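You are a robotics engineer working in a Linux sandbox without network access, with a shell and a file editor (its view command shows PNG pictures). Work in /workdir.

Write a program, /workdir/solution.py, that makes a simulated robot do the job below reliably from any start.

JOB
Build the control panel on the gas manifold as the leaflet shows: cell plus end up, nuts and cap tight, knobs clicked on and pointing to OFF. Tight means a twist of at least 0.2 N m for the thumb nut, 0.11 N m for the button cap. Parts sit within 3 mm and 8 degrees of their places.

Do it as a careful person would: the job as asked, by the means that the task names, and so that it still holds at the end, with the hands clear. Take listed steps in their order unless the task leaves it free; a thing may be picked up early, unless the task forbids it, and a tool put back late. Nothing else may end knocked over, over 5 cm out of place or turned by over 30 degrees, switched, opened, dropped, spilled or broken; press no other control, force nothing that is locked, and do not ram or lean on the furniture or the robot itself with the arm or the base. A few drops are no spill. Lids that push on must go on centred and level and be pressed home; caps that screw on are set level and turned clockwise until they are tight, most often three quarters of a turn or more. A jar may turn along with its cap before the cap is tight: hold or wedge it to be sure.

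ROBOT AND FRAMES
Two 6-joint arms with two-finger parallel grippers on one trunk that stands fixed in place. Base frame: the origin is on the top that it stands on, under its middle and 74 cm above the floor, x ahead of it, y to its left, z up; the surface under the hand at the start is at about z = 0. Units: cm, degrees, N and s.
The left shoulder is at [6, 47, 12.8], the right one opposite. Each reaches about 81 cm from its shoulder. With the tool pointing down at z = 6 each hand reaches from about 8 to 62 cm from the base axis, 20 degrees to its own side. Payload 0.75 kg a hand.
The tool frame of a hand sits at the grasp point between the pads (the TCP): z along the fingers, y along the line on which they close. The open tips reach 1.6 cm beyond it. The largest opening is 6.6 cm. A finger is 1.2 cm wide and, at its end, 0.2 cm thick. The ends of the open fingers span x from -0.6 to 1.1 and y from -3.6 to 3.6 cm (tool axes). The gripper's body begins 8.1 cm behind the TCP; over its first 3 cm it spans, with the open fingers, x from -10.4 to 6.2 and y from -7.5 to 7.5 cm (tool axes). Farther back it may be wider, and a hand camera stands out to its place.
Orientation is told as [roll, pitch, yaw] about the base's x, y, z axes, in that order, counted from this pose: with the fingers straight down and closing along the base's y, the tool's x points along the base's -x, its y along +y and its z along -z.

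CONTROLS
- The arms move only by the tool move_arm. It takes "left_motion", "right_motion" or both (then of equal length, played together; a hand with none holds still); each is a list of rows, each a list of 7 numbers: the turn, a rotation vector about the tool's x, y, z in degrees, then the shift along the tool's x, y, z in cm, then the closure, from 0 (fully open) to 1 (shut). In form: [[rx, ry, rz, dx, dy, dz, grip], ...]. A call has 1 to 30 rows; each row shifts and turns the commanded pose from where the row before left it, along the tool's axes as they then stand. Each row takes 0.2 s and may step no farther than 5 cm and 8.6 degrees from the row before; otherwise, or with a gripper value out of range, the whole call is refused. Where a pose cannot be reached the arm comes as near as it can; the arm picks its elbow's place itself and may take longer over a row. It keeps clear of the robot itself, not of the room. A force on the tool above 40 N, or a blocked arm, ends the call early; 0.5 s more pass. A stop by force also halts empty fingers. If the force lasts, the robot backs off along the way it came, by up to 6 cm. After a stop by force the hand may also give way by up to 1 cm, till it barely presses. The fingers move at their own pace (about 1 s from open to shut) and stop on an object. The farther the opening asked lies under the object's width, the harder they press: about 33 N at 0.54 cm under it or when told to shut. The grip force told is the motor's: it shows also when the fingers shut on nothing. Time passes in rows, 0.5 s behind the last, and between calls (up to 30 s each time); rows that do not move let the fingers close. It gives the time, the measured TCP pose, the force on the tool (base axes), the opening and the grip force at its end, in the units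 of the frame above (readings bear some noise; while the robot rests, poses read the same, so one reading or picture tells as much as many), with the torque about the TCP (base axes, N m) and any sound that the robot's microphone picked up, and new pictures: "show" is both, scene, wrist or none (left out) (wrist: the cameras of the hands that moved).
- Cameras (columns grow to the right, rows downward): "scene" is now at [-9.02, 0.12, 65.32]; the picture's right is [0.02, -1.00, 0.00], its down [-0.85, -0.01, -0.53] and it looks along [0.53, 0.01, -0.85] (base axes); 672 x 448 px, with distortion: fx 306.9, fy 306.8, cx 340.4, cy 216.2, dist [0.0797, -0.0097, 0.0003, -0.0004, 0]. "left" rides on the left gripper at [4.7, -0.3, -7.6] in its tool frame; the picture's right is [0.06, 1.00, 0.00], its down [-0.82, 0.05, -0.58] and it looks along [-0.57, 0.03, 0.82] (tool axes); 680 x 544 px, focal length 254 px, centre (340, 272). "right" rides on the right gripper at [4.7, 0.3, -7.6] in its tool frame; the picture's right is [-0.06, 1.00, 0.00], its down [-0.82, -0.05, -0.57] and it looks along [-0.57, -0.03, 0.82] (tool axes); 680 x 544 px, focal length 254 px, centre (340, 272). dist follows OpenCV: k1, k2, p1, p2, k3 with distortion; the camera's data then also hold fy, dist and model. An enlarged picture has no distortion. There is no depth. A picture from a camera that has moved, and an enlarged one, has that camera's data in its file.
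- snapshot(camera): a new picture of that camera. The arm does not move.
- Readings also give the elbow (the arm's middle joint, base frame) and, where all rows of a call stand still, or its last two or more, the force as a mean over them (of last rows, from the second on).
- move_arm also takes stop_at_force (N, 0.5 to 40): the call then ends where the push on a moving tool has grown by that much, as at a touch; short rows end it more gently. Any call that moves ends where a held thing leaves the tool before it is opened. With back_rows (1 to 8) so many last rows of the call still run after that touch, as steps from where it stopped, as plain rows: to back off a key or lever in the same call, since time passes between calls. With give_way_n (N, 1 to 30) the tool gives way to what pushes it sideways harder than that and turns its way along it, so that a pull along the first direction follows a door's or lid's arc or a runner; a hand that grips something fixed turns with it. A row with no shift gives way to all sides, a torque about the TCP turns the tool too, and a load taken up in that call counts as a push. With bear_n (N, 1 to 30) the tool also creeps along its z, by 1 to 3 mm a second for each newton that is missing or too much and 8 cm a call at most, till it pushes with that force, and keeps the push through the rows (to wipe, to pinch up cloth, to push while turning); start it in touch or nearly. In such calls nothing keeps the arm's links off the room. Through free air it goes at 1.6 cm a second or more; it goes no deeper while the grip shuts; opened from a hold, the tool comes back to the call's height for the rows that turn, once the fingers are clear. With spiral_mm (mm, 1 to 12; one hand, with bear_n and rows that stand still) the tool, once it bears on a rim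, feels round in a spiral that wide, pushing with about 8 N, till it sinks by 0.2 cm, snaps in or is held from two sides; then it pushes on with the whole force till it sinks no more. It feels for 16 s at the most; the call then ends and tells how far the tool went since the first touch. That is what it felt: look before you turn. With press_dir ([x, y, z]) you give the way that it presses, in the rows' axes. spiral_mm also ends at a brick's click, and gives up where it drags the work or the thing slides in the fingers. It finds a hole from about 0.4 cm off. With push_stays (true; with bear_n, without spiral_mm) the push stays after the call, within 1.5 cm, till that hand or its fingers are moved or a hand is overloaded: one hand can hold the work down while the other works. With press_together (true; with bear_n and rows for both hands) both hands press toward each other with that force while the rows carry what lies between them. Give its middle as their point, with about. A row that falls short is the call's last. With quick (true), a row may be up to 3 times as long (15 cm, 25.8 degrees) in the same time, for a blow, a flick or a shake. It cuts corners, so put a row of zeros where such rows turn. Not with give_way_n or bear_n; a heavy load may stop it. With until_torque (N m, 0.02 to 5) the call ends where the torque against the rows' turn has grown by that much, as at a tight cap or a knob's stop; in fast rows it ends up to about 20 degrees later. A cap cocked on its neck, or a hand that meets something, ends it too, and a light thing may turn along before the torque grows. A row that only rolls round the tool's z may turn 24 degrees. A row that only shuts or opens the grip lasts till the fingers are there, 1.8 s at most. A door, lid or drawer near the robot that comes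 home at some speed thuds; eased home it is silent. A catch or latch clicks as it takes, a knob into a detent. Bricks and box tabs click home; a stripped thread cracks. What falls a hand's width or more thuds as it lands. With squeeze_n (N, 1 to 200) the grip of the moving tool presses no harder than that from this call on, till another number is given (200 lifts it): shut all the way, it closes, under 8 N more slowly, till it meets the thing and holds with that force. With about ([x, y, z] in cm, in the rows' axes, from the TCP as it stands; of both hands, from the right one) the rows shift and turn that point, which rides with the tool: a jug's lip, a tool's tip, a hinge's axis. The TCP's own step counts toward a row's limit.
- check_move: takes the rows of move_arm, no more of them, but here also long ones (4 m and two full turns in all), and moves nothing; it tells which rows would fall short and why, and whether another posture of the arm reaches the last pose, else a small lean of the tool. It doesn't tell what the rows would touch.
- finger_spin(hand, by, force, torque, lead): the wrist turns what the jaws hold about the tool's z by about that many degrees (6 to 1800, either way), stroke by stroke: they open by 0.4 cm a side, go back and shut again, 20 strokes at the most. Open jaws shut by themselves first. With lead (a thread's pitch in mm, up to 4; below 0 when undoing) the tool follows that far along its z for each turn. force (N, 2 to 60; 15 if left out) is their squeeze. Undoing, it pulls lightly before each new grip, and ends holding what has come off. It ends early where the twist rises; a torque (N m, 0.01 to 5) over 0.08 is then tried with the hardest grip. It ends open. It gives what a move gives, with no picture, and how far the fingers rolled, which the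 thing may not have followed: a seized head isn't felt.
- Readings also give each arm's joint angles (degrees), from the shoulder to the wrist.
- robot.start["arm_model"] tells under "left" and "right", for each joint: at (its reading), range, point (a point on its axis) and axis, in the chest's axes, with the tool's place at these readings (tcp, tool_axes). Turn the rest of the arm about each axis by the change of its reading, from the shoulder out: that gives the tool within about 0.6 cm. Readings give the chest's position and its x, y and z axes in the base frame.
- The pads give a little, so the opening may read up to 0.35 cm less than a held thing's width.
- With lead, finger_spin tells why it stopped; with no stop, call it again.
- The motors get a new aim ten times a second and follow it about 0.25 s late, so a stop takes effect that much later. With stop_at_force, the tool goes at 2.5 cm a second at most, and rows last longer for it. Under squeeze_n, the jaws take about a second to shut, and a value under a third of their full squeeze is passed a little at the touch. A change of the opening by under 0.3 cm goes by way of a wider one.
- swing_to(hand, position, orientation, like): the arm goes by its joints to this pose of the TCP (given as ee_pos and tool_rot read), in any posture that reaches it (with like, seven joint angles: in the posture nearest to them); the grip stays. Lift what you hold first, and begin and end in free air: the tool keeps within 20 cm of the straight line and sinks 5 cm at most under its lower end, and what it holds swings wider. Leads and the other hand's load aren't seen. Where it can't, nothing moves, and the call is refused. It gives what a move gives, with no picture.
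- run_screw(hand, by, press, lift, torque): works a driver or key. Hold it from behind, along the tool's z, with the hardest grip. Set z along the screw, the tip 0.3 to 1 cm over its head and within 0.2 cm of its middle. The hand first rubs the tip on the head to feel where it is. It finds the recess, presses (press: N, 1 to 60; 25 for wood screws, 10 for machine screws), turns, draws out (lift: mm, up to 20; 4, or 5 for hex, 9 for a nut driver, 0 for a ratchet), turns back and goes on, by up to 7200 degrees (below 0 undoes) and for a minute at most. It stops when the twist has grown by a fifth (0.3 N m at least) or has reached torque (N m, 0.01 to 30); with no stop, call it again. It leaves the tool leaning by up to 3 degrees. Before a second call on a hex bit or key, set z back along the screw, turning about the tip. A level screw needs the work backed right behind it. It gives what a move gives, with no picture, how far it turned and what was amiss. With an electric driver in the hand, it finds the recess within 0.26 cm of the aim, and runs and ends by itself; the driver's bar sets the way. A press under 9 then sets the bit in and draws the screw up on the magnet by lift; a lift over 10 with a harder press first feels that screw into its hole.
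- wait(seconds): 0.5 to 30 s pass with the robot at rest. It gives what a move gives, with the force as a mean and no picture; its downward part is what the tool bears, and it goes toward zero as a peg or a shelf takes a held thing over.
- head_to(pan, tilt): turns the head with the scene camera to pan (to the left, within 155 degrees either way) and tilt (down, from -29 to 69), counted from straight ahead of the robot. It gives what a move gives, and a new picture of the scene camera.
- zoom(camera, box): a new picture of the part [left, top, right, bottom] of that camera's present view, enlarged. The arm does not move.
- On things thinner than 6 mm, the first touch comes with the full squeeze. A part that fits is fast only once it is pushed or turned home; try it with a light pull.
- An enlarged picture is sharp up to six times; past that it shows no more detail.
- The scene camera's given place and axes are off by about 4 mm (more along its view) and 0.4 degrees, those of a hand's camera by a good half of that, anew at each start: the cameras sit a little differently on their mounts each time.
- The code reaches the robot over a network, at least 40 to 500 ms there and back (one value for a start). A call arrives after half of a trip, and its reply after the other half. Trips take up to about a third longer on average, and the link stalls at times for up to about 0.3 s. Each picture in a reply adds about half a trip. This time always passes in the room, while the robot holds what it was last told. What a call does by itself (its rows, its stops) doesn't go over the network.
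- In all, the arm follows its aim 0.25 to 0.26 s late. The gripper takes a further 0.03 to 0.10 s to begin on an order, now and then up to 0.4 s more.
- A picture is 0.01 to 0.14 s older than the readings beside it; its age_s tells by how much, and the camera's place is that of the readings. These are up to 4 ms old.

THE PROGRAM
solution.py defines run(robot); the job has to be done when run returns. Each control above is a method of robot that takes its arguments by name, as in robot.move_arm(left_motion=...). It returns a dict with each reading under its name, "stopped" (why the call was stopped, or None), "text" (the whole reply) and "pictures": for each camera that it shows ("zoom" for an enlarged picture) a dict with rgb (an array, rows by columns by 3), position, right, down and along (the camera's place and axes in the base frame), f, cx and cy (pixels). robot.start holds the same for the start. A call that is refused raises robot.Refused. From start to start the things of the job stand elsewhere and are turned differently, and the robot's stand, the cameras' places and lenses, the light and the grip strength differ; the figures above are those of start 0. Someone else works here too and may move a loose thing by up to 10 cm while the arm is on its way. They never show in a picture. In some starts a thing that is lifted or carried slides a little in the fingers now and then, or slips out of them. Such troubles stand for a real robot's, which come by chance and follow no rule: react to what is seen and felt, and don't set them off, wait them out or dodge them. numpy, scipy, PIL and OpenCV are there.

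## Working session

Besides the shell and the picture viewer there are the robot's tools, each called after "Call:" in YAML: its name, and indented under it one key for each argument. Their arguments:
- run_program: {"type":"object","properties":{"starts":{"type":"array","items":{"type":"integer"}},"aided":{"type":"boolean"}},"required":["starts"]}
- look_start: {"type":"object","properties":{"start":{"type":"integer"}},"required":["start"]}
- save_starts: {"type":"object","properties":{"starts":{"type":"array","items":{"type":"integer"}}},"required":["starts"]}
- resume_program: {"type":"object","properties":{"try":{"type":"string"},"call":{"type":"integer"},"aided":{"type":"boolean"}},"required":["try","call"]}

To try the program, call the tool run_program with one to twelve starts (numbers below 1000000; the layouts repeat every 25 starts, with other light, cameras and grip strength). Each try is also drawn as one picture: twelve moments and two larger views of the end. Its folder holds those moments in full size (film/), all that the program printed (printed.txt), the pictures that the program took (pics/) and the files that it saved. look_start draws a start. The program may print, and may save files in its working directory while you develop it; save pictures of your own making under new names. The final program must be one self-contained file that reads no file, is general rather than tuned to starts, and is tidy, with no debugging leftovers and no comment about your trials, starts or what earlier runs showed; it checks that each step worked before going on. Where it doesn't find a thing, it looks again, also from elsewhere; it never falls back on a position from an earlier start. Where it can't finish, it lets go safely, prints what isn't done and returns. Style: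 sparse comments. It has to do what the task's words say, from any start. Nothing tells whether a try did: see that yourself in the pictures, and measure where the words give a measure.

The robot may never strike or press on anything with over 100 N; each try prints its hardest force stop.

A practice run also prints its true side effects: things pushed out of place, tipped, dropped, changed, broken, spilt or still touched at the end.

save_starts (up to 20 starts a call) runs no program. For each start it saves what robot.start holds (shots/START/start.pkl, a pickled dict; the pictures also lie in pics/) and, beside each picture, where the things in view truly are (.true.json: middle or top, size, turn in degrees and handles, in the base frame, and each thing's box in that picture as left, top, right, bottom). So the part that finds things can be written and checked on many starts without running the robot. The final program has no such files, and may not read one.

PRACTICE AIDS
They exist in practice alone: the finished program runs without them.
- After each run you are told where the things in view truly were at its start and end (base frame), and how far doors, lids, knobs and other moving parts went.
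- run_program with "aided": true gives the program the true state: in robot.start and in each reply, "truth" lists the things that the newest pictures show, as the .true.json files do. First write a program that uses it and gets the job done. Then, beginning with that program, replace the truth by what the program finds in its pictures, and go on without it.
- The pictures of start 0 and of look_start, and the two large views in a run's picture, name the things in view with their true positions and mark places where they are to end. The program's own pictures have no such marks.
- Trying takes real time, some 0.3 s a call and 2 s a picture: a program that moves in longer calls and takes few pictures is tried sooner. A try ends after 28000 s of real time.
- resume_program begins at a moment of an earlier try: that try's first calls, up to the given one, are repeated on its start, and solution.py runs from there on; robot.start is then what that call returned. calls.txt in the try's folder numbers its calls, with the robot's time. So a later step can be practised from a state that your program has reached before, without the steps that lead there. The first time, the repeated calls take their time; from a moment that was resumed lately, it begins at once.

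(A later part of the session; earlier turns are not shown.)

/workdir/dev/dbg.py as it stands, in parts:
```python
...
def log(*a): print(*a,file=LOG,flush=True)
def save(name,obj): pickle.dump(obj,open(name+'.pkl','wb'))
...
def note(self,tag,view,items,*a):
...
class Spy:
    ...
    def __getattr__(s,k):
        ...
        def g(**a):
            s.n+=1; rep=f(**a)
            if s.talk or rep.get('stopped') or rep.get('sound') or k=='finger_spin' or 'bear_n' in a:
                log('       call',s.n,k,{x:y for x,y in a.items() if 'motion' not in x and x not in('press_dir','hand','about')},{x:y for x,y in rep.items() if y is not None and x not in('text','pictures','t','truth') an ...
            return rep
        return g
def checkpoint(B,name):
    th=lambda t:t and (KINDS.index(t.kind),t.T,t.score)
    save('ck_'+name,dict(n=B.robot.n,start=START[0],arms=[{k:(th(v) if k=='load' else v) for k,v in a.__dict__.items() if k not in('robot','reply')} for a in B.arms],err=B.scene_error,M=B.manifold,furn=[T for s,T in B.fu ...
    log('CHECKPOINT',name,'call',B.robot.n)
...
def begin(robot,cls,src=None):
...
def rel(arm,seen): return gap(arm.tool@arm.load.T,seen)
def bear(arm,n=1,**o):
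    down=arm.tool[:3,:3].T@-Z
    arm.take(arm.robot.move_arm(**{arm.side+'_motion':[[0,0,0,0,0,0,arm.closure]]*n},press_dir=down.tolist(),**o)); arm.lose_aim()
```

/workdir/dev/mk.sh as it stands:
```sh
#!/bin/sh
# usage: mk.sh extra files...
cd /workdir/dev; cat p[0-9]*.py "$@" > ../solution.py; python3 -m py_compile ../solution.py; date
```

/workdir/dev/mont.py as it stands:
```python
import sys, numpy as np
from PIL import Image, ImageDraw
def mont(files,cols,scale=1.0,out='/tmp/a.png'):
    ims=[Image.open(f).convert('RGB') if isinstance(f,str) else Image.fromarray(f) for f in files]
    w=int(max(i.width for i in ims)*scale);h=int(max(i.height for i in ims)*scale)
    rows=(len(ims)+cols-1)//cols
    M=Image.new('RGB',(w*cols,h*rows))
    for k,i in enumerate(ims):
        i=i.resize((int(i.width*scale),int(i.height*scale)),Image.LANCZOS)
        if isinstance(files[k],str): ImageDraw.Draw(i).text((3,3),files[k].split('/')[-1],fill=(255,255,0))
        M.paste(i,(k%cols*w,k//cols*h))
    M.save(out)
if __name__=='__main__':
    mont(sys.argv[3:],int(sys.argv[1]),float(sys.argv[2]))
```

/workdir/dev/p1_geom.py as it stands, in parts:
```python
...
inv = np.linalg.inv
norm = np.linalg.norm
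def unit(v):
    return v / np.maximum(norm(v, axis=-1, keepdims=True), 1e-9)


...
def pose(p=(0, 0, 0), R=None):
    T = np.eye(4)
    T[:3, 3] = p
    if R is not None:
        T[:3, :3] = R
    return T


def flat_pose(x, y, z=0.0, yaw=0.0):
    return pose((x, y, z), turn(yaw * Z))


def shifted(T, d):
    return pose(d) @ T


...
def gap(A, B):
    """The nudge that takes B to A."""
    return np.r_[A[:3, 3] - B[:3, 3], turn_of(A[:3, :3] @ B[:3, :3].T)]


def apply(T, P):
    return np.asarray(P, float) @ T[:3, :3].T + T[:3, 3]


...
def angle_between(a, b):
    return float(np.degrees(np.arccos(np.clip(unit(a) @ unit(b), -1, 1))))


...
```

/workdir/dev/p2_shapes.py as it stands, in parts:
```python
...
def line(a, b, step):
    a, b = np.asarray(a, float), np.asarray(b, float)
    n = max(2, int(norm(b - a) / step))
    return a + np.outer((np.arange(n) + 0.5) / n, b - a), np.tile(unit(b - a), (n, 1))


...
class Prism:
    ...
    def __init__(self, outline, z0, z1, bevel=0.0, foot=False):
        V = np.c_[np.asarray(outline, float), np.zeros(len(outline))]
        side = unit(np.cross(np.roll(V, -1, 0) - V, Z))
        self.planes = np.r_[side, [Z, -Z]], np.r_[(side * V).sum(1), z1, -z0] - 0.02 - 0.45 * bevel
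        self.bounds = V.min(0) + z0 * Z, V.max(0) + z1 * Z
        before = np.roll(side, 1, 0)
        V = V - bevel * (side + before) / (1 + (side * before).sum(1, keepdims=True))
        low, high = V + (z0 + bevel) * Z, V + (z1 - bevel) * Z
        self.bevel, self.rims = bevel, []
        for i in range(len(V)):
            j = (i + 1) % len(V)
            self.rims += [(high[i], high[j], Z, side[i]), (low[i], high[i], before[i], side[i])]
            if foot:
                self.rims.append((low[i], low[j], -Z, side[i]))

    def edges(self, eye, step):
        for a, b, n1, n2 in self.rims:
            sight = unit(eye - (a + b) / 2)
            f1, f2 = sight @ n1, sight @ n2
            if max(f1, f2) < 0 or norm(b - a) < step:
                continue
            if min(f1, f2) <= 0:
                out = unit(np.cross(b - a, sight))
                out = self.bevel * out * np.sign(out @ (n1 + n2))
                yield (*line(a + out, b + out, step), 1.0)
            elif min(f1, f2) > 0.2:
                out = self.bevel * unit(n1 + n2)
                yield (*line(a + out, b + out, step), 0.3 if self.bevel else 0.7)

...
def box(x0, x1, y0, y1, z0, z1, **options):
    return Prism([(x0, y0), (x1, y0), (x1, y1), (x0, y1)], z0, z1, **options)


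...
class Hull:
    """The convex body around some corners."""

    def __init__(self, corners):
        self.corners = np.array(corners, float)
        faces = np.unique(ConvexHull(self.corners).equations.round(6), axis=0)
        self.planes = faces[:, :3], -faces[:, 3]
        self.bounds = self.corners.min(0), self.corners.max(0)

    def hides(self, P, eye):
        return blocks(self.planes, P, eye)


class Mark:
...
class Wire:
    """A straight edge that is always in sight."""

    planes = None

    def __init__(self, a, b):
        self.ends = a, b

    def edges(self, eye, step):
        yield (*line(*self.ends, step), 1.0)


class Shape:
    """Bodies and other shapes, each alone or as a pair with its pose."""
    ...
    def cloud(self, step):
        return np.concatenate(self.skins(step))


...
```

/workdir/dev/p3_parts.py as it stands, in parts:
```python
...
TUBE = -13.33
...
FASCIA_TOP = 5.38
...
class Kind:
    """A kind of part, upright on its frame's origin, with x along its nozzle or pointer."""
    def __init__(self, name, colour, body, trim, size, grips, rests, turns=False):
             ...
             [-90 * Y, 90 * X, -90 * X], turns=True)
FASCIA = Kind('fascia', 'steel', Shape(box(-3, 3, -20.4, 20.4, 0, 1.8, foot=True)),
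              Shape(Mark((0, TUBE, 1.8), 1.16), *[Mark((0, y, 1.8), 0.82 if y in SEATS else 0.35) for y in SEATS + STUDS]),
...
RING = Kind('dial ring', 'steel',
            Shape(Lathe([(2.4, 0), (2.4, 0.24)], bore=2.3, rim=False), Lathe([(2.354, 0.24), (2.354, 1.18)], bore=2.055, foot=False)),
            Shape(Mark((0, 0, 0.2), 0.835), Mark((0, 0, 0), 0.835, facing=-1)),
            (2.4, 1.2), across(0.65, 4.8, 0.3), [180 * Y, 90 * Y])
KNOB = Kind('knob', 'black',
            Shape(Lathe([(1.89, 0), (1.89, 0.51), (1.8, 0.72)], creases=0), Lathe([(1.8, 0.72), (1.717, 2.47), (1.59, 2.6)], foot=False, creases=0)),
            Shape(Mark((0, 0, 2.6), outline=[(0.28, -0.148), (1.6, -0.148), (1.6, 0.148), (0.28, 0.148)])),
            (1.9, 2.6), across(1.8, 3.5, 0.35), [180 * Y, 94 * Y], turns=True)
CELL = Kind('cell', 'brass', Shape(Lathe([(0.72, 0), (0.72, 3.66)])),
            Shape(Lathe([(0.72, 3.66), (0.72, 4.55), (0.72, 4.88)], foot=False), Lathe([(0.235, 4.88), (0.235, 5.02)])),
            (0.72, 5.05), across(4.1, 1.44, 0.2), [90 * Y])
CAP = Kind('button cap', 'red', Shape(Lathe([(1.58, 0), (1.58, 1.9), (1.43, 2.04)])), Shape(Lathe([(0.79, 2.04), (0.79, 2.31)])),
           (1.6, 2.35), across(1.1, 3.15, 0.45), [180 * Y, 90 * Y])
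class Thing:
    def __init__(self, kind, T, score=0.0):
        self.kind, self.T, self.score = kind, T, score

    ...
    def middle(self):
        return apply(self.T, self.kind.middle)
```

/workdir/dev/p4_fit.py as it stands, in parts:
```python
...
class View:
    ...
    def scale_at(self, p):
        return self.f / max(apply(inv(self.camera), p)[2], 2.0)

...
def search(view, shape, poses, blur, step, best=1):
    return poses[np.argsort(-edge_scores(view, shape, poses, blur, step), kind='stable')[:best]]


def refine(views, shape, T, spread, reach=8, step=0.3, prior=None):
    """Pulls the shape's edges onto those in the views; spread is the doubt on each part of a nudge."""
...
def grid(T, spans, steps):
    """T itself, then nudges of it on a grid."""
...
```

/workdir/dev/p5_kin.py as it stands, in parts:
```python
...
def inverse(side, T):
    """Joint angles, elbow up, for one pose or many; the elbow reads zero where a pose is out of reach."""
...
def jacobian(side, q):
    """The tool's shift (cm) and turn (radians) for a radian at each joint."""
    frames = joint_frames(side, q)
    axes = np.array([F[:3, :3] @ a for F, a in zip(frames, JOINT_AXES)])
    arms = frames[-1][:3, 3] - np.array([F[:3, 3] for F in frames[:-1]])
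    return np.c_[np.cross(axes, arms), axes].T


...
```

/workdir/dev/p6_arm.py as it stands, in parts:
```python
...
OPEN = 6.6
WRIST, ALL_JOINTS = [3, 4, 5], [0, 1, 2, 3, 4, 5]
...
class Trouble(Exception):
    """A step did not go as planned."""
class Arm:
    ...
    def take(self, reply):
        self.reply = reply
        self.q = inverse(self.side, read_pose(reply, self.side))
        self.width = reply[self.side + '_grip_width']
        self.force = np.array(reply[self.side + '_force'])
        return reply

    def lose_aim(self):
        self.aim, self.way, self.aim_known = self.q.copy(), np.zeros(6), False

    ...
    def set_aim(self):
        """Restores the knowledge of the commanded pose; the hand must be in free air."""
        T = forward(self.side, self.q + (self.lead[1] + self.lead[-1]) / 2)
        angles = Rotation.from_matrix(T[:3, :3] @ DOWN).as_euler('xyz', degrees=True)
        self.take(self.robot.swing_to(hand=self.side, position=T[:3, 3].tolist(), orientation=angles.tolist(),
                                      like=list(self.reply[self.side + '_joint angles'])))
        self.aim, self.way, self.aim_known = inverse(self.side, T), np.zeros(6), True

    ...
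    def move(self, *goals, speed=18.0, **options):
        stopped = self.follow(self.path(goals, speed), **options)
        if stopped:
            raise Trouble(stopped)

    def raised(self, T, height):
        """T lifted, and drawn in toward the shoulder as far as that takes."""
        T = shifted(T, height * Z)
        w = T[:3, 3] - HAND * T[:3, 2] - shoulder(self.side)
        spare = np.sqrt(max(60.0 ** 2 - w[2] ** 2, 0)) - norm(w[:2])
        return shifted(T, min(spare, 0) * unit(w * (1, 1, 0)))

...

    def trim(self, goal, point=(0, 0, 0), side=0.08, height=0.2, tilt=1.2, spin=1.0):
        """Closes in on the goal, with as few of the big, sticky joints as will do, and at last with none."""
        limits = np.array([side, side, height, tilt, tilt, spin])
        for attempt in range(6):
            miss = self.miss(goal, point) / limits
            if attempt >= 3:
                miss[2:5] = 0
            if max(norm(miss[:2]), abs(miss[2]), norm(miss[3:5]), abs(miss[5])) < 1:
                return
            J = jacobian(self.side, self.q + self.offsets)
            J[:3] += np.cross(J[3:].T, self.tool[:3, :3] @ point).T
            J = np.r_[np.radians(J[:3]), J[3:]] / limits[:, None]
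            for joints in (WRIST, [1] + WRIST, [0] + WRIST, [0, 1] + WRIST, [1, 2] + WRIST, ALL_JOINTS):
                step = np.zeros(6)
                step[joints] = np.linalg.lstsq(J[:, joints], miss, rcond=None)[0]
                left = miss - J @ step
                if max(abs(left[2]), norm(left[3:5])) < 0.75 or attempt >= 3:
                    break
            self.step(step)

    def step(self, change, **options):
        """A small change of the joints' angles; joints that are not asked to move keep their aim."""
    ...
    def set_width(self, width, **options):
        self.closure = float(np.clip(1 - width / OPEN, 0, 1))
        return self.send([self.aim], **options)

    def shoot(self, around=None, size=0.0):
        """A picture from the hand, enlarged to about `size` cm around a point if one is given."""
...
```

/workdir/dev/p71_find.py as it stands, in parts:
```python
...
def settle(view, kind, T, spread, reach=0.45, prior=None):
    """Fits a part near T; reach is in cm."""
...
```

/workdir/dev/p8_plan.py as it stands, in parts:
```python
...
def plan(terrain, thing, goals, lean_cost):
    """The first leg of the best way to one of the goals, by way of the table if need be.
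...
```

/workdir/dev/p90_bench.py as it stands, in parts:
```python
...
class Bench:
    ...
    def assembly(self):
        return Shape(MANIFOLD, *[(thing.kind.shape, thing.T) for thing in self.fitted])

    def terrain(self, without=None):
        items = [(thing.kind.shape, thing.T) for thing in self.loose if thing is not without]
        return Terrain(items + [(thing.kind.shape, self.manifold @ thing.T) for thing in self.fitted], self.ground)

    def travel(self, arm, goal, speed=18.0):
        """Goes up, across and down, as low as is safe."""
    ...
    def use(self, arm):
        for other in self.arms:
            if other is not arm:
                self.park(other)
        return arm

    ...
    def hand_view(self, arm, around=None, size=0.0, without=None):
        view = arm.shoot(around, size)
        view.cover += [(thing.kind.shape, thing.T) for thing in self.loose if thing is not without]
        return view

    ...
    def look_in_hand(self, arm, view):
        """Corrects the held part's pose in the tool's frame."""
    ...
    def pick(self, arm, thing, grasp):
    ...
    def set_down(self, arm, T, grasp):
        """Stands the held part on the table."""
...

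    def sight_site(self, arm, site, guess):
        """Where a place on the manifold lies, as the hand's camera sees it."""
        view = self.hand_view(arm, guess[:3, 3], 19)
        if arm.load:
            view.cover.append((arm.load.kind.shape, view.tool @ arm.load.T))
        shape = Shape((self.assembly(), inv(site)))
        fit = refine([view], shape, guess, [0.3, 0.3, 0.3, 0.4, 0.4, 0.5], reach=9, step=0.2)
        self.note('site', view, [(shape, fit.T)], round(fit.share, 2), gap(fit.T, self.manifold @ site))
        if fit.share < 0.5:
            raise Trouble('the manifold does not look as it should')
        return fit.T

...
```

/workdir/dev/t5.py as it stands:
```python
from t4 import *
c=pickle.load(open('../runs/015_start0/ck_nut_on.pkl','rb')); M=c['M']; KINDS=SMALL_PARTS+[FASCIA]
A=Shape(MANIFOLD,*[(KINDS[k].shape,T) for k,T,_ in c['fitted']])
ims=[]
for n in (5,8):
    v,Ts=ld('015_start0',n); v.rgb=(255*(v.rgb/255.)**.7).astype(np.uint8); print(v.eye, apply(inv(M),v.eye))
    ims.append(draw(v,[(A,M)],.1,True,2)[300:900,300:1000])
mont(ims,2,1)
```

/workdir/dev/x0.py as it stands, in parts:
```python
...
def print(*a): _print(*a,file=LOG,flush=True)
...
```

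View /tmp/a.png

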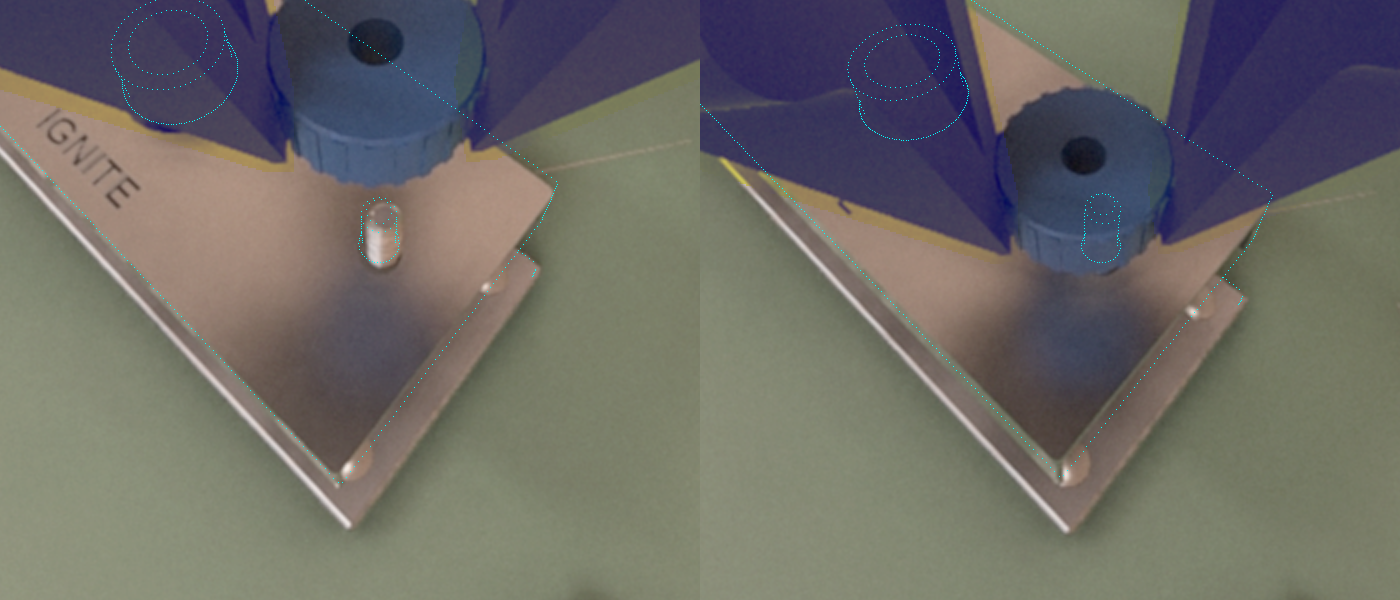

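```bash
cd /workdir/dev && python3 - <<'E'
s=open('p2_shapes.py').read()
s=s.replace("self.bevel, self.rims = bevel, []","self.bevel, self.grazing, self.rims = bevel, 0 if foot else 0.2, []")
s=s.replace("            if min(f1, f2) <= 0:\n","            if min(f1, f2) <= self.grazing:\n")
s=s.replace('''        self.bounds = self.corners.min(0), self.corners.max(0)

    def hides''','''        self.bounds = self.corners.min(0), self.corners.max(0)

    def edges(self, eye, step):
        return ()

    def hides''')
s=s.replace('''    """The convex body around some corners."""''','''    """The convex body around some corners; it hides things but shows no edges."""''')
s=s.replace('''    """A straight edge that is always in sight."""''','''    """A straight edge."""''')
s=s.replace('''    def __init__(self, a, b):
        self.ends = a, b

    def edges(self, eye, step):
        yield (*line(*self.ends, step), 1.0)''','''    def __init__(self, a, b, weight=1.0):
        self.ends, self.weight = (a, b), weight

    def edges(self, eye, step):
        yield (*line(*self.ends, step), self.weight)''')
open('p2_shapes.py','w').write(s)
s=open('p3_parts.py').read()
s=s.replace("""FASCIA = Kind('fascia', 'steel', Shape(box(-3, 3, -20.4, 20.4, 0, 1.8, foot=True)),""","""CHANNEL = Shape(box(-3, 3, -20.4, 20.4, 1.65, 1.8),
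                *[Hull(list(itertools.product((2.85 * s, 2.98 * s), (-20.38, 20.38), (0.02, 1.7)))) for s in (1, -1)],
                *[Wire((3 * s, -20.4, 0), (3 * s, 20.4, 0), 0.4) for s in (1, -1)])
FASCIA = Kind('fascia', 'steel', CHANNEL,""")
open('p3_parts.py','w').write(s)
s=open('p90_bench.py').read()
a=s.index('    def sight_site(')
s=s[:a]+'''    def sight_site(self, arm, site, size=12):
        """Where a place on the manifold lies, as the hand's camera sees it."""
        guess = self.manifold @ site
        view = self.hand_view(arm, apply(guess, Z), size)
        if arm.load:
            view.cover.append((arm.load.kind.shape, view.tool @ arm.load.T))
        shape, scale = Shape((self.assembly(), inv(site))), view.scale_at(guess[:3, 3])
        start = search(view, shape, grid(guess, [0.35, 0.35, 0, 0, 0, 0], [0.05] * 6), 3, 0.15)[0]
        fit = refine([view], shape, start, [0.2, 0.2, 0.1, 0.3, 0.3, 0.4], max(3, 0.12 * scale), 0.12, guess)
        self.note('site', view, [(shape, fit.T)], round(fit.share, 2), gap(fit.T, guess))
        if fit.share < 0.5:
            raise Trouble('the manifold does not look as it should')
        return fit.T

    def line_up(self, arm, site, height):
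        """Brings the held part to `height` over its place, and gives the place as last seen."""
        load = arm.load
        tool = self.manifold @ site @ inv(load.T)
        aside = -8 * self.manifold[:3, 0] if load.kind is FASCIA else -(load.kind.radius + 0.8) * unit(tool[:3, 0] * (1, 1, 0))
        top = self.assembly().cloud(0.6)[:, 2].max()
        self.travel(arm, arm.raised(shifted(tool, aside), top + 1.2 - site[2, 3]), speed=14)
        seen = self.sight_site(arm, site, 99 if load.kind is FASCIA else 12)
        self.look_in_hand(arm, arm.shoot(apply(arm.tool, load.middle), 2 * load.kind.radius + 4))
        tool = seen @ inv(load.T)
        arm.move(arm.raised(tool, top + 1.2 - site[2, 3]), shifted(tool, height * Z), speed=4)
        self.look_in_hand(arm, arm.shoot(apply(arm.tool, load.middle), 2 * load.kind.radius + 4))
        goal = shifted(seen @ inv(load.T), height * Z)
        self.note('miss', None, None, arm.miss(goal, load.T[:3, 3]))
        arm.trim(goal, load.T[:3, 3], side=0.08, height=0.35, spin=0.15 if load.kind is FASCIA else 1.0)
        self.note('trimmed', None, None, arm.miss(goal, load.T[:3, 3]))
        return seen

    def lower(self, arm, place, steer_to, floor, force):
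        """Lowers the held part in steps till it bears or is `floor` over the place; gives its height."""
        for _ in range(30):
            miss = gap(place, arm.tool @ arm.load.T)
            self.note('lower', None, None, -miss, arm.force)
            if -miss[2] < floor or arm.force[2] > force:
                break
            steer = 0.7 * miss * (1, 1, 0, 0, 0, 1) * (-miss[2] > steer_to and arm.force[2] < 3)
            arm.creep(-0.25 * Z, steer, arm.load.T[:3, 3])
        return -miss[2]


'''
open('p90_bench.py','w').write(s)
s=open('p6_arm.py').read()
s=s.replace('''            J = jacobian(self.side, self.q + self.offsets)
            J[:3] += np.cross(J[3:].T, self.tool[:3, :3] @ point).T
            J = np.r_[np.radians(J[:3]), J[3:]] / limits[:, None]
''','''            J = self.rates(point) / limits[:, None]
''')
s=s.replace('''    def trim(''','''    def rates(self, point):
        """The nudge of a point of the tool for a degree at each joint."""
        J = jacobian(self.side, self.q + self.offsets)
        return np.r_[np.radians(J[:3] + np.cross(J[3:].T, self.tool[:3, :3] @ point).T), J[3:]]

    def creep(self, shift, steer, point):
        """A short straight step, along with a sideways and spinning correction by the wrist alone."""
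        J = self.rates(point)
        change = np.linalg.solve(J, np.r_[shift, 0, 0, 0])
        if norm(steer[:2]) > 0.025 or abs(steer[5]) > 0.1:
            change[WRIST] += np.linalg.solve(J[np.ix_([0, 1, 5], WRIST)], steer[[0, 1, 5]])
        self.step(change)

    def trim(''')
open('p6_arm.py','w').write(s)
E
cat > e4.py <<'E'
def run(robot):
  B=begin(robot,Bench,'014_start0/ck_fascia_down')
  def fetch(kind,site,lc,near):
    while True:
        th=min([t for t in B.loose if t.kind is kind],key=lambda t:norm(t.middle[:2]-near))
        goals=[B.manifold@site@flat_pose(0,0,0,a) for a in range(0,360 if not kind.turns else 1,30)]
        h,g,T,fin=plan(B.terrain(th),th,goals,lc); arm=B.use(B.arms[h]); log('PLAN',kind.name,h,th.middle,T[:3,3],fin,'lean',angle_between((T@g.T)[:3,2],-Z),inverse(arm.side,T@g.T))
        B.pick(arm,th,g)
        if fin: return arm,g,inv(B.manifold)@T
        B.set_down(arm,T,g)
  def inhand(arm,seen):
    B.look_in_hand(arm,arm.shoot(apply(arm.tool,arm.load.middle),8)); log('   now',rel(arm,seen))
  def leave(arm,g,site,seen,z):
    kind=arm.load.kind; arm.set_width(g.opening); arm.load=None
    if not arm.aim_known: arm.set_aim()
    arm.move(arm.raised(arm.tool,4),speed=6,free=False)
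    v=B.hand_view(arm,seen[:3,3]+Z,9); v.cover.append((B.assembly(),B.manifold))
    f=max((settle(v,kind,shifted(seen,h*Z),[.1,.1,.5,3,3,5]) for h in z),key=lambda f:f.share); B.note('placed',v,[(kind.shape,f.T)],f.share,gap(f.T,seen))
    B.fitted.append(Thing(kind,shifted(site,gap(f.T,seen)[2]*Z)))
  try:
    arm=B.arms[1]; arm.set_width(OPEN); arm.load=None; arm.move(arm.raised(arm.tool,5),speed=6,free=False)
    site=flat_pose(0,0,3.58); B.fitted.append(Thing(FASCIA,site))
    arm,g,site=fetch(RING,flat_pose(0,13.6,FASCIA_TOP),1.5,(20,20))
    seen=B.line_up(arm,site,1.1); B.lower(arm,seen,.5,-.3,8); inhand(arm,seen); leave(arm,g,site,seen,[0])
    checkpoint(B,'ring')
    arm,g,site=fetch(KNOB,flat_pose(0,13.6,FASCIA_TOP+.3),3,(35,26))
    seen=B.line_up(arm,site,2.1); checkpoint(B,'knob_over'); B.lower(arm,seen,1.5,-.3,9); inhand(arm,seen); B.lower(arm,seen,1.5,-.3,28); inhand(arm,seen); leave(arm,g,site,seen,[0,.3,.6])
    checkpoint(B,'knob')
    arm,g,site=fetch(CELL,flat_pose(0,TUBE,2.0),3,(35,26))
    seen=B.line_up(arm,site,5.1); checkpoint(B,'cell_over'); h=B.lower(arm,seen,4.3,1.1,7); inhand(arm,seen)
    if h>3: bear(arm,2,bear_n=6,spiral_mm=3); inhand(arm,seen)
    leave(arm,g,site,seen,[-.6,-.3,0,.3,.6])
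    checkpoint(B,'cell')
    arm,g,site=fetch(CAP,flat_pose(0,TUBE,FASCIA_TOP),1e4,(35,26))
    seen=B.line_up(arm,site,2.3); B.lower(arm,seen,1.1,-.3,7); inhand(arm,seen); checkpoint(B,'cap_on')
    arm.load=None
    for i in range(5):
        rep=arm.take(B.robot.finger_spin(hand=arm.side,by=360,force=15,torque=.16,lead=2)); arm.lose_aim()
        log(rep['t'],arm.tool[:3,3]-seen[:3,3],arm.q,arm.force,arm.width)
        v=B.hand_view(arm,seen[:3,3]+Z,7); f=settle(v,CAP,pose(np.r_[seen[:2,3],(arm.tool@inv(g.T))[2,3]]),[.1,.1,.5,3,3,.01]); B.note('cap',v,[(CAP.shape,f.T)],f.share,gap(f.T,seen)[:5])
        if rep['stopped']: break
    arm.set_aim(); checkpoint(B,'cap')
  except Trouble as e:
    log('TROUBLE',e); log(traceback.format_exc()[-600:])
E
./mk.sh dbg.py e4.py; python3 t5.py
```

```text
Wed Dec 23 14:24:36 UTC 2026
[ 36.82 -21.52  18.42] [ -3.64 -21.77  18.42]
[ 36.25 -21.71  15.45] [ -4.2  -21.96  15.45]
```

Call:
resume_program:
  try: "014_start0"
  call: 210

```text
start 0: the program ran to its end; ended at 754 s after 179 calls; force stops 0; side effects: none; picture: runs/016_start0/film.png
truly, at the start (base frame, cm): panel fascia middle [14.6, -3.3, 0.9], turned -97.0 degrees; gas valve middle [29.7, -10.2, 2.6], turned 29.0 degrees; dial ring middle [48.1, -1.5, 0.6], turned -49.0 degrees; gas valve middle [45.7, -28.6, 2.6], turned -113.0 degrees; dial ring middle [28.7, 38.8, 0.6], turned 140.0 degrees; gas valve middle [48.4, -10.0, 2.6], turned -171.0 degrees; dial ring middle [59.1, 33.2, 0.6], turned -121.0 degrees; gas valve middle [42.1, -38.2, 2.6], turned -78.0 degrees; dial ring middle [17.1, 22.0, 0.6], turned 159.0 degrees; igniter cell middle [52.5, -39.4, 2.5], turned 121.0 degrees; valve knob middle [48.1, 19.9, 1.3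], turned -12.0 degrees; valve knob middle [45.3, 45.2, 1.3], turned -44.0 degrees; valve knob middle [46.7, 33.0, 1.3], turned 67.0 degrees; valve knob middle [35.0, 26.2, 1.3], turned -170.0 degrees; thumb nut middle [48.4, -16.6, 0.9], turned 50.0 degrees; thumb nut middle [30.5, -44.3, 0.9], turned -135.0 degrees
truly, at the end (base frame, cm): panel fascia middle [40.1, -0.2, 4.5], turned -90.0 degrees; gas valve middle [40.9, -6.9, 4.7], turned -90.0 degrees; dial ring middle [48.1, -1.5, 0.6], turned -49.0 degrees; gas valve middle [40.9, 6.8, 4.7], turned -90.0 degrees; dial ring middle [28.7, 38.8, 0.6], turned 140.0 degrees; gas valve middle [40.9, 0.0, 4.7], turned -89.0 degrees; dial ring middle [59.1, 33.2, 0.6], turned -121.0 degrees; gas valve middle [40.9, 13.5, 4.7], turned -90.0 degrees; dial ring middle [40.2, 13.6, 6.0], turned -167.0 degrees; valve knob middle [48.1, 19.9, 1.3], turned -12.0 degrees; valve knob middle [45.3, 45.2, 1.3], turned -44.0 degrees; valve knob middle [46.7, 33.0, 1.3], turned 67.0 degrees; valve knob middle [40.2, 13.5, 7.3], turned -90.0 degrees; thumb nut middle [48.4, -16.6, 0.9], turned 50.0 degrees; thumb nut middle [30.5, -44.3, 0.9], turned -135.0 degrees; button cap middle [40.2, -13.5, 7.0], turned -156.0 degrees
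```

```bash
cd /workdir/runs/016_start0 && cat log.txt | cut -c1-200
```

```text
PLAN dial ring 0 [16.62 22.21  0.6 ] [40.01 13.9   5.38] True lean 2.844488842177923e-05 [-44.23  38.67  69.56  -0.    71.77   0.05]
 422.0 #001 look dial ring 1.7 [ 0.19 -0.11 -0.04 -0.   -0.    0.  ]
 424.9 #002 look dial ring 1.68 [-0.03 -0.    0.01 -0.   -0.    0.  ]
 431.7     at [ 0.02  0.01 -0.16]
 433.6     width 4.68 32.5 [ 0.3 -2.  -0.8]
 435.3 #003 hand 0.91 [ 0.04  0.01 -0.   -0.14 -0.45 -0.  ]
 440.4 #004 site 0.73 [-0.08 -0.14  0.05 -0.1  -0.03 -0.07]
 440.4 #005 hand 0.94 [ 0.01 -0.   -0.01 -0.08  0.15 -0.01]
 444.8 #006 hand 0.84 [ 0.01  0.    0.    0.03  0.84 -0.01]
 444.8     miss [ 0.01 -0.16  0.84 -1.25 -1.08  0.02]
 450.5     trimmed [-0.   -0.01 -0.27 -0.12 -0.24  0.23]
 450.5     lower [ 0.    0.01  1.37  0.12  0.24 -0.23] [ 1.3 -1.6 -1.5]
 451.8     lower [-0.05  0.1   1.03  0.27  0.09  0.27] [ 2.5 -1.7  1. ]
 453.1     lower [ 0.01  0.02  0.99  0.05 -0.13  0.26] [ 1.1 -0.8  0.7]
 454.4     lower [ 0.03 -0.11  0.96 -0.23 -0.11 -0.15] [ 0.6 -0.3  1.2]
 455.7     lower [ 0.06 -0.14  0.92 -0.38 -0.25 -0.15] [ 1.1 -0.8  0.8]
 456.9     lower [-0.01  0.04  0.68  0.05 -0.26 -0.14] [ 0.9 -1.2  1.2]
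 458.2     lower [-0.02  0.03  0.43 -0.02 -0.05  0.14] [-0.5  0.6  1.1]
 459.5     lower [-0.    0.04  0.41 -0.02 -0.05  0.14] [-0.4  0.6  1.9]
 460.8     lower [ 0.04 -0.    0.1  -0.09 -0.12  0.24] [0.8 0.2 1.1]
 462.1     lower [ 0.03 -0.01 -0.04 -0.02 -0.05  0.24] [0.2 1.  7.6]
 463.4     lower [ 0.06 -0.03 -0.05 -0.09 -0.12  0.23] [-0.3  1.8 14.9]
 463.4 #007 hand 0.81 [ 0.    0.   -0.   -0.17  0.05 -0.01]
   now [ 0.06 -0.03 -0.05  0.06 -0.2   0.24]
 468.2 #008 placed 0.8900692840646651 [ 0.07 -0.09 -0.03  0.13 -0.52  0.01]
CHECKPOINT ring call 247
PLAN knob 0 [34.5  26.66  1.3 ] [40.01 13.9   5.68] True lean 2.844488842177923e-05 [-44.1   37.76  68.28  -0.    73.96 -44.82]
 471.7 #009 look knob 1.81 [ 0.11 -0.11 -0.02 -0.   -0.   -2.11]
 474.8 #010 look knob 1.76 [ 0.   -0.02  0.01 -0.   -0.    0.02]
 481.6     at [-0.04 -0.03 -0.18]
 483.1     width 3.57 33.0 [ 1.7 -0.8 -0.2]
 484.7 #011 hand 0.92 [ 0.03  0.02  0.   -0.66 -1.92 -0.46]
 490.0 #012 site 0.78 [-0.05 -0.12  0.05  0.05  0.07 -0.02]
 490.0 #013 hand 0.92 [-0.    0.    0.   -0.02 -0.14 -0.2 ]
 494.0 #014 hand 0.92 [ 0.   -0.   -0.01  0.06 -0.08  0.11]
 494.0     miss [ 0.24 -0.09  0.52 -0.54 -0.61 -0.29]
 499.7     trimmed [-0.04  0.04 -0.19  0.38  0.68  0.09]
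CHECKPOINT knob_over call 267
 499.7     lower [ 0.04 -0.04  2.29 -0.38 -0.68 -0.09] [ 2.7 -1.5 -0.6]
 501.1     lower [ 0.18 -0.05  2.14 -0.37 -0.99  0.4 ] [-0.9  1.1 -0.2]
 502.4     lower [ 0.04  0.02  1.87 -0.17 -0.79  0.39] [ 0.9 -0.9  1.5]
 503.7     lower [-0.08  0.01  1.56 -0.08 -0.28 -0.11] [-0.9  0.6 -0.3]
 505.0     lower [ 0.08  0.    1.48 -0.18 -0.67 -0.22] [ 0.6 -0.1  3.9]
 506.2     lower [ 0.07  0.05  1.26 -0.18 -0.77 -0.22] [1.1 0.2 2.2]
 507.5     lower [ 0.05  0.04  1.06 -0.18 -0.77 -0.13] [ 0.6 -0.8  1.2]
 508.8     lower [ 0.08  0.01  0.9  -0.29 -0.87 -0.13] [-0.3 -1.   1.3]
 510.1     lower [ 0.08  0.    0.71 -0.29 -0.87 -0.14] [-0.9  0.2  1.8]
 511.4     lower [ 0.11  0.    0.41 -0.19 -0.87 -0.14] [-1.6  1.4  3.1]
 512.7     lower [ 0.13  0.    0.37 -0.19 -0.97 -0.15] [-2.4  2.9  5.1]
 513.9     lower [ 0.13  0.05  0.26 -0.19 -0.97 -0.15] [-1.4  2.3 13.8]
 513.9 #015 hand 0.85 [ 0.13  0.05 -0.06 -1.26  4.23 -0.09]
   now [ 0.01  0.1   0.32  1.06  3.27 -0.08]
 513.9     lower [ 0.01  0.1   0.32  1.06  3.27 -0.08] [-1.4  2.3 13.8]
 515.8     lower [-0.    0.08  0.3   0.95  3.27  0.01] [-2.7  2.4 16.6]
 517.1     lower [0.02 0.06 0.29 0.95 3.27 0.02] [-2.3  4.  17.2]
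 518.4     lower [0.03 0.06 0.28 0.65 3.07 0.  ] [-3.3  3.  19.8]
 519.7     lower [0.09 0.05 0.26 0.45 2.77 0.09] [-3.2  4.1 20.5]
 521.0     lower [0.08 0.05 0.25 0.24 2.58 0.08] [-2.5  2.9 20.1]
 522.2     lower [0.1  0.03 0.19 0.14 2.48 0.08] [-3.5  4.6 21.7]
 523.5     lower [0.11 0.03 0.16 0.04 2.48 0.07] [-4.5  5.7 24. ]
 524.8     lower [ 0.17  0.03 -0.17 -0.17  2.18  0.15] [-2.   3.3 21.8]
 526.0     lower [ 0.2   0.05 -0.3  -0.27  2.08  0.24] [-3.1  3.5 21.5]
 526.0 #016 hand 0.85 [ 0.05 -0.01 -0.58 -0.36 -2.98  0.26]
   now [ 0.15  0.05  0.28  0.11 -0.9   0.05]
 531.3 #017 placed 0.8314176245210728 [ 0.11  0.04  0.53 -0.81 -4.88 -0.42]
CHECKPOINT knob call 292
PLAN cell 1 [ 53.24 -39.31   2.52] [ 40.35 -13.03   2.  ] True lean 2.844488842177923e-05 [44.64 40.19 66.68  0.   73.14 13.92]
 540.9 #018 look cell 1.49 [-0.18  0.37 -0.03 -0.   -0.    1.56]
 544.0 #019 look cell 1.49 [-0.03  0.01 -0.08 -0.   -0.    0.  ]
 546.7     at [ 0.03 -0.06 -0.07]
 548.0     width 1.27 33.0 [0.4 0.1 4.7]
 549.7 #020 hand 0.74 [ 0.02 -0.06 -0.    0.72 -0.69  0.07]
 555.2 #021 site 0.65 [ 0.04 -0.02  0.09 -0.05 -0.49  0.  ]
 555.2 #022 hand 0.83 [-0.06 -0.    0.17  0.11 -1.49  0.01]
 559.6 #023 hand 0.79 [ 0.09  0.01  0.01 -0.09  1.29 -0.  ]
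 559.6     miss [ 0.12  0.14  0.8   1.4  -1.52 -0.05]
 567.9     trimmed [ 0.06 -0.14 -0.09 -0.01 -0.64 -0.01]
CHECKPOINT cell_over call 312
 567.9     lower [-0.06  0.14  5.19  0.01  0.64  0.01] [ 1.6  2.  -0.8]
 569.2     lower [0.07 0.22 5.21 0.05 0.32 0.02] [1.2 1.6 0.8]
 570.6     lower [ 0.11  0.1   5.08 -0.13  0.24  0.04] [1.7 1.  1. ]
 571.9     lower [ 0.04 -0.01  4.72 -0.26  0.29  0.05] [2.7 1.  0.4]
 573.2     lower [-0.11 -0.01  4.44 -0.25  0.51 -0.04] [0.7 1.1 1.2]
 574.6     lower [-0.03  0.03  4.43 -0.17  0.33  0.06] [ 0.8 -0.4  0.2]
 575.8     lower [ 0.07  0.03  4.36 -0.18  0.11  0.07] [1.4 1.1 0.6]
 577.1     lower [ 0.05  0.06  4.22 -0.13  0.02  0.08] [0.5 0.7 1.7]
 578.4     lower [ 0.03  0.08  3.97 -0.09 -0.07  0.09] [ 1.5 -0.5  0.9]
 579.7     lower [ 0.06  0.08  3.75  0.   -0.03  0.1 ] [0.5 0.8 1.6]
 581.1     lower [ 0.04  0.07  3.53 -0.04 -0.16  0.11] [0.3 0.  1.5]
 582.4     lower [ 0.01  0.07  3.34 -0.04 -0.16  0.12] [1.  0.4 1.2]
 583.7     lower [ 0.02  0.08  3.22  0.   -0.25  0.13] [ 0.  -0.8  2.2]
 585.0     lower [ 0.03  0.07  2.97  0.09 -0.21  0.13] [1.  0.6 1.5]
 586.3     lower [-0.    0.09  2.71  0.09 -0.2   0.14] [ 0.3 -1.3  0.3]
 587.5     lower [-0.01  0.06  2.49  0.01 -0.02  0.04] [-0.2 -1.6  1.4]
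 588.8     lower [-0.03  0.08  2.25  0.14 -0.07  0.05] [0.2 0.2 1.3]
 590.1     lower [-0.06  0.07  1.99 -0.03  0.07  0.06] [-0.5 -0.3  0.7]
 591.5     lower [-0.02  0.05  1.77  0.1   0.02  0.06] [ 0.1 -1.   1.6]
 592.7     lower [-0.03  0.1   1.47  0.15 -0.07  0.08] [ 0.6 -0.5  1.5]
 594.0     lower [-0.04  0.06  1.24  0.15 -0.07  0.08] [0.  1.1 1.1]
 595.3     lower [-0.06  0.02  0.9   0.2  -0.15 -0.3 ] [0.4 0.1 1. ]
 595.3 #024 hand 0.37 [-0.08 -0.    0.03 -0.08 -0.55 -0.02]
   now [-0.06  0.02  0.9   0.2  -0.15 -0.3 ]
 599.3 #025 placed 0.8057692307692308 [ 0.1  -0.03 -0.12 -0.81 -0.32  0.02]
CHECKPOINT cell call 337
PLAN button cap 1 [ 59.58 -36.17   1.17] [21.9 -0.1  0. ] False lean 22.499999999999986 [ 67.73  34.78  90.48  14.77  34.67 -32.97]
 604.1 #026 look button cap 1.38 [-0.13  0.2  -0.04 -0.    0.    3.23]
 607.1 #027 look button cap 1.32 [-0.09  0.01 -0.12 -0.    0.   -5.37]
 614.0     at [-0.1  -0.   -0.18]
 615.4     width 2.98 33.7 [-0.9  0.1  1.5]
 617.2 #028 hand 0.75 [-0.11  0.    0.26  0.01  0.29 -0.05]
 624.7 #029 hand 0.78 [-0.07 -0.    0.1   0.   -0.75 -0.01]
 628.5     down [-0.21 -0.07  0.08] [ 0.8 -1.3  0. ]
 630.0     down [-0.19 -0.02 -0.02] [ 0.4 -0.6  0.5]
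 631.5     down [-0.17  0.07 -0.11] [-0.7 -0.1  4.7]
 634.9 #030 look button cap 1.65 [ 0.03 -0.05  0.03  0.   -0.   -2.52]
PLAN button cap 1 [21.76 -0.08  1.1 ] [ 40.35 -13.03   5.38] True lean 2.844488842177923e-05 [44.68 39.83 67.02  0.   73.15 -1.04]
 638.7 #031 look button cap 1.54 [ 0.04  0.07 -0.01 -0.    0.    0.04]
 641.6 #032 look button cap 1.57 [-0.02 -0.03  0.02  0.   -0.   -0.14]
 648.3     at [-0.02 -0.01 -0.17]
 649.8     width 3.08 33.3 [2.1 4.4 0.1]
 651.5 #033 hand 0.87 [-0.01 -0.02  0.03  0.41 -0.61  0.01]
 656.5 #034 site 0.68 [-0.06 -0.02 -0.18  0.21  0.05 -0.05]
 656.5 #035 hand 0.85 [-0.   -0.   -0.    0.09 -0.06 -0.  ]
 660.8 #036 hand 0.88 [ 0.   -0.    0.    0.02  0.14 -0.02]
 660.8     miss [ 0.03 -0.18 -0.07 -0.1  -0.07  0.32]
 665.3     trimmed [-0.03 -0.01  0.3   0.39 -0.19  0.1 ]
 665.3     lower [ 0.03  0.01  2.   -0.39  0.19 -0.1 ] [0.6 0.6 0.7]
 666.6     lower [ 0.08  0.09  1.92 -0.26  0.03 -0.2 ] [0.4 0.5 0.8]
 667.9     lower [ 0.08  0.04  1.77 -0.26  0.03 -0.09] [-0.1  0.5  1.4]
 669.2     lower [-0.09 -0.14  1.31 -0.45  0.27 -0.18] [-0.1  0.9  1.4]
 670.5     lower [-0.03 -0.08  1.17 -0.32  0.11 -0.17] [-0.7 -1.1  0.5]
 671.7     lower [ 0.    0.07  0.92  0.16 -0.   -0.07] [0.8 0.9 1.2]
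 673.0     lower [ 0.05  0.05  0.77  0.23 -0.08 -0.16] [0.6 0.3 1. ]
 674.2     lower [ 0.07  0.03  0.67  0.23 -0.08 -0.05] [-0.5 -0.4 13.5]
 674.2 #037 hand 0.9 [ 0.    0.    0.01  0.19  0.12 -0.01]
   now [ 0.06  0.03  0.66  0.   -0.13 -0.05]
CHECKPOINT cap_on call 384
       call 385 finger_spin {'by': 360, 'force': 15, 'torque': 0.16, 'lead': 2} {'fingers rolled': 360.0, 'strokes': 4}
712.2 [-0.   -0.07  2.69] [43.16 39.83 65.76  2.23 76.87  3.45] [-0.3 -0.2 -0.3] 6.6
 712.2 #038 cap 0.8429118773946359 [ 0.06  0.02  0.46 -0.02  0.02]
       call 387 finger_spin {'by': 360, 'force': 15, 'torque': 0.16, 'lead': 2} {'stopped': 'the twist at the wrist rose to the torque asked for', 'fingers rolled': 330.0, 'strokes': 5}
752.4 [ 0.02 -0.07  2.49] [43.29 39.93 66.02  1.89 76.44  0.35] [-0.1  0.9  0.3] 4.8
 752.4 #039 cap 0.8135376756066409 [ 0.07  0.03  0.27 -0.02  0.63]
CHECKPOINT cap call 389
```

```bash
cd /workdir/runs/016_start0 && python3 /workdir/dev/mont.py 4 0.6 n004.jpg n008.jpg n012.jpg n015.jpg n016.jpg n017.jpg n021.jpg n022.jpg n025.jpg n027.jpg n034.jpg n039.jpg
```

```text
(no output)
```

View /tmp/a.png

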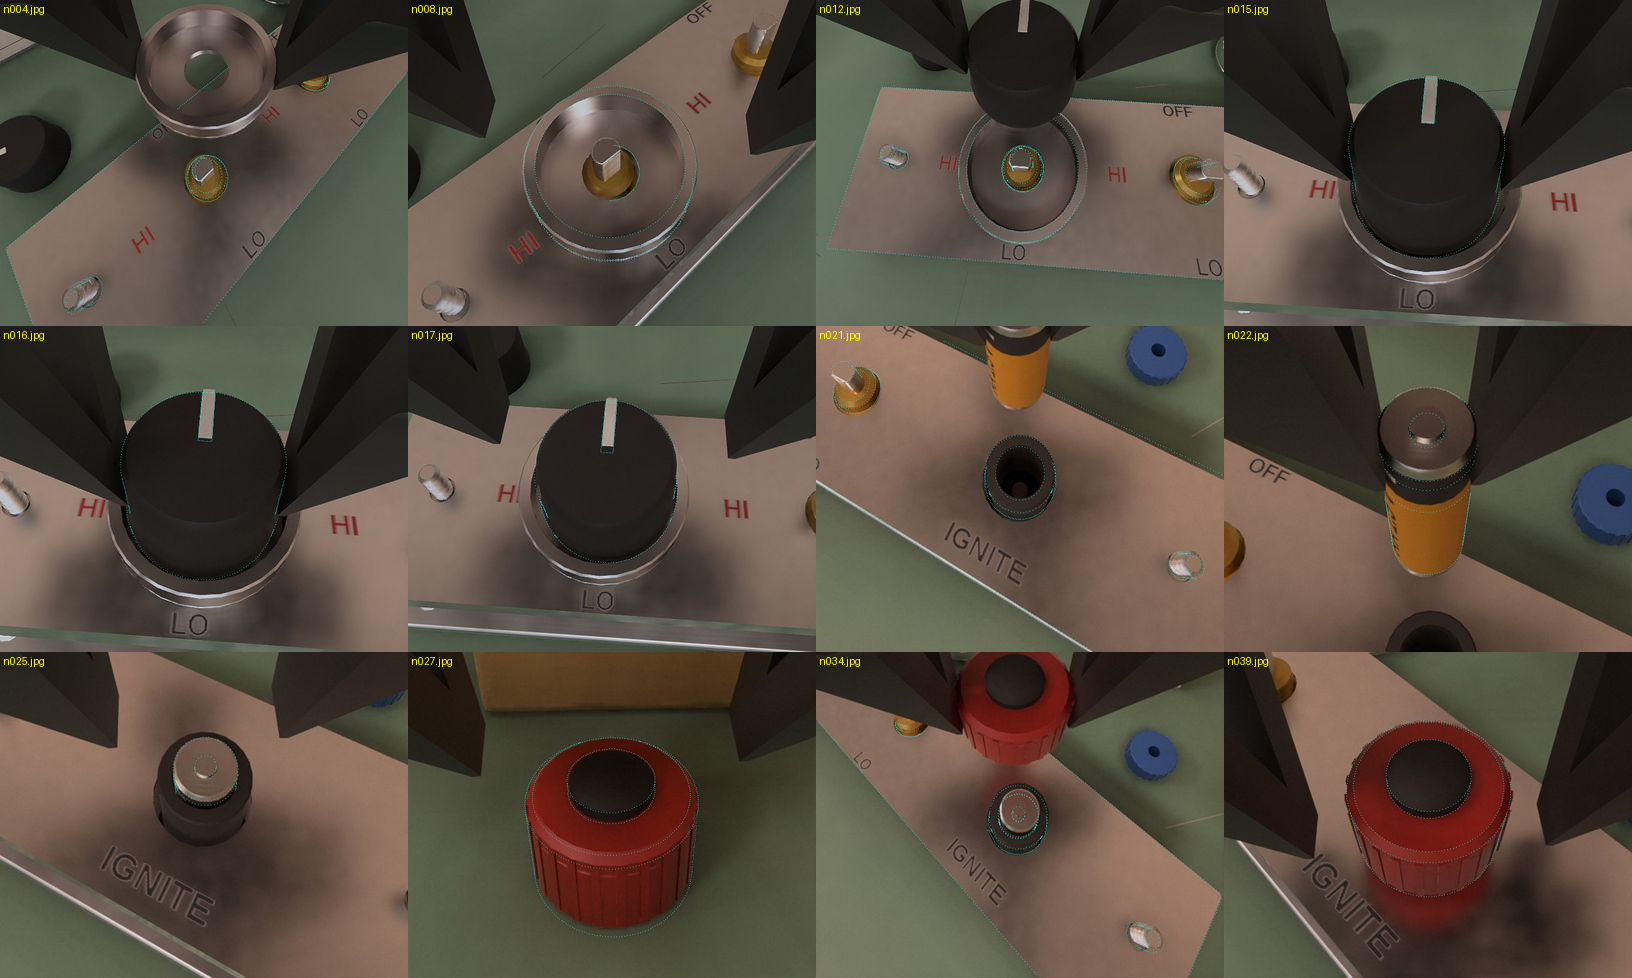

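```bash
cd /workdir/dev && python3 - <<'E'
s=open('dbg.py').read()
a=s.index("            if s.talk or"); b=s.index("            return rep")
s=s[:a]+'''            extra={x:y for x,y in rep.items() if y is not None and x not in('text','pictures','t','truth') and not x.startswith(('left_','right_','chest','head')) and 'joints allow' not in x}
            if s.talk or extra or 'bear_n' in a:
                log('       call',s.n,k,{x:y for x,y in a.items() if 'motion' not in x and x not in('press_dir','hand','about','position','orientation','like')},str(extra)[:260])
'''+s[b:]
open('dbg.py','w').write(s)
E
cat > e5.py <<'E'
def run(robot):
  B=begin(robot,Bench,'016_start0/ck_knob_over')
  def inhand(arm,seen):
    B.look_in_hand(arm,arm.shoot(apply(arm.tool,arm.load.middle),8)); log('   now',rel(arm,seen))
  def truth(): log([t for t in arm.robot.snapshot(camera='left')['truth'] if 'knob' in str(t) and '13.' in str(t)][:2])
  try:
    arm=B.arms[0]; site=flat_pose(0,13.6,FASCIA_TOP+.3); seen=shifted(B.manifold@site,[-.05,-.12,.05])
    B.lower(arm,seen,1.5,-.3,12); inhand(arm,seen); truth()
    arm.set_width(4.8); arm.load=None; arm.move(arm.raised(arm.tool,3),speed=6,free=False); truth()
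    arm.set_width(0.3)
    for i in range(20):
        arm.creep(-.25*Z,np.zeros(6),np.zeros(3)); log(apply(arm.tool,1.6*Z)-seen[:3,3],arm.force)
        if arm.force[2]>34: break
    arm.move(arm.raised(arm.tool,3),speed=6,free=False); arm.set_width(5); truth()
    log(arm.robot.snapshot(camera='scene')['truth'])
  except Trouble as e:
    log('TROUBLE',e); log(traceback.format_exc()[-600:])
E
./mk.sh dbg.py e5.py; python3 -c "
from PIL import Image
im=Image.open('/workdir/runs/016_start0/film.png'); print(im.size); w,h=im.size; im.crop((0,h-int(w/3),w,h)).save('/tmp/a.png')"
```

```text
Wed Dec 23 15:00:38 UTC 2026
(1280, 1000)
```

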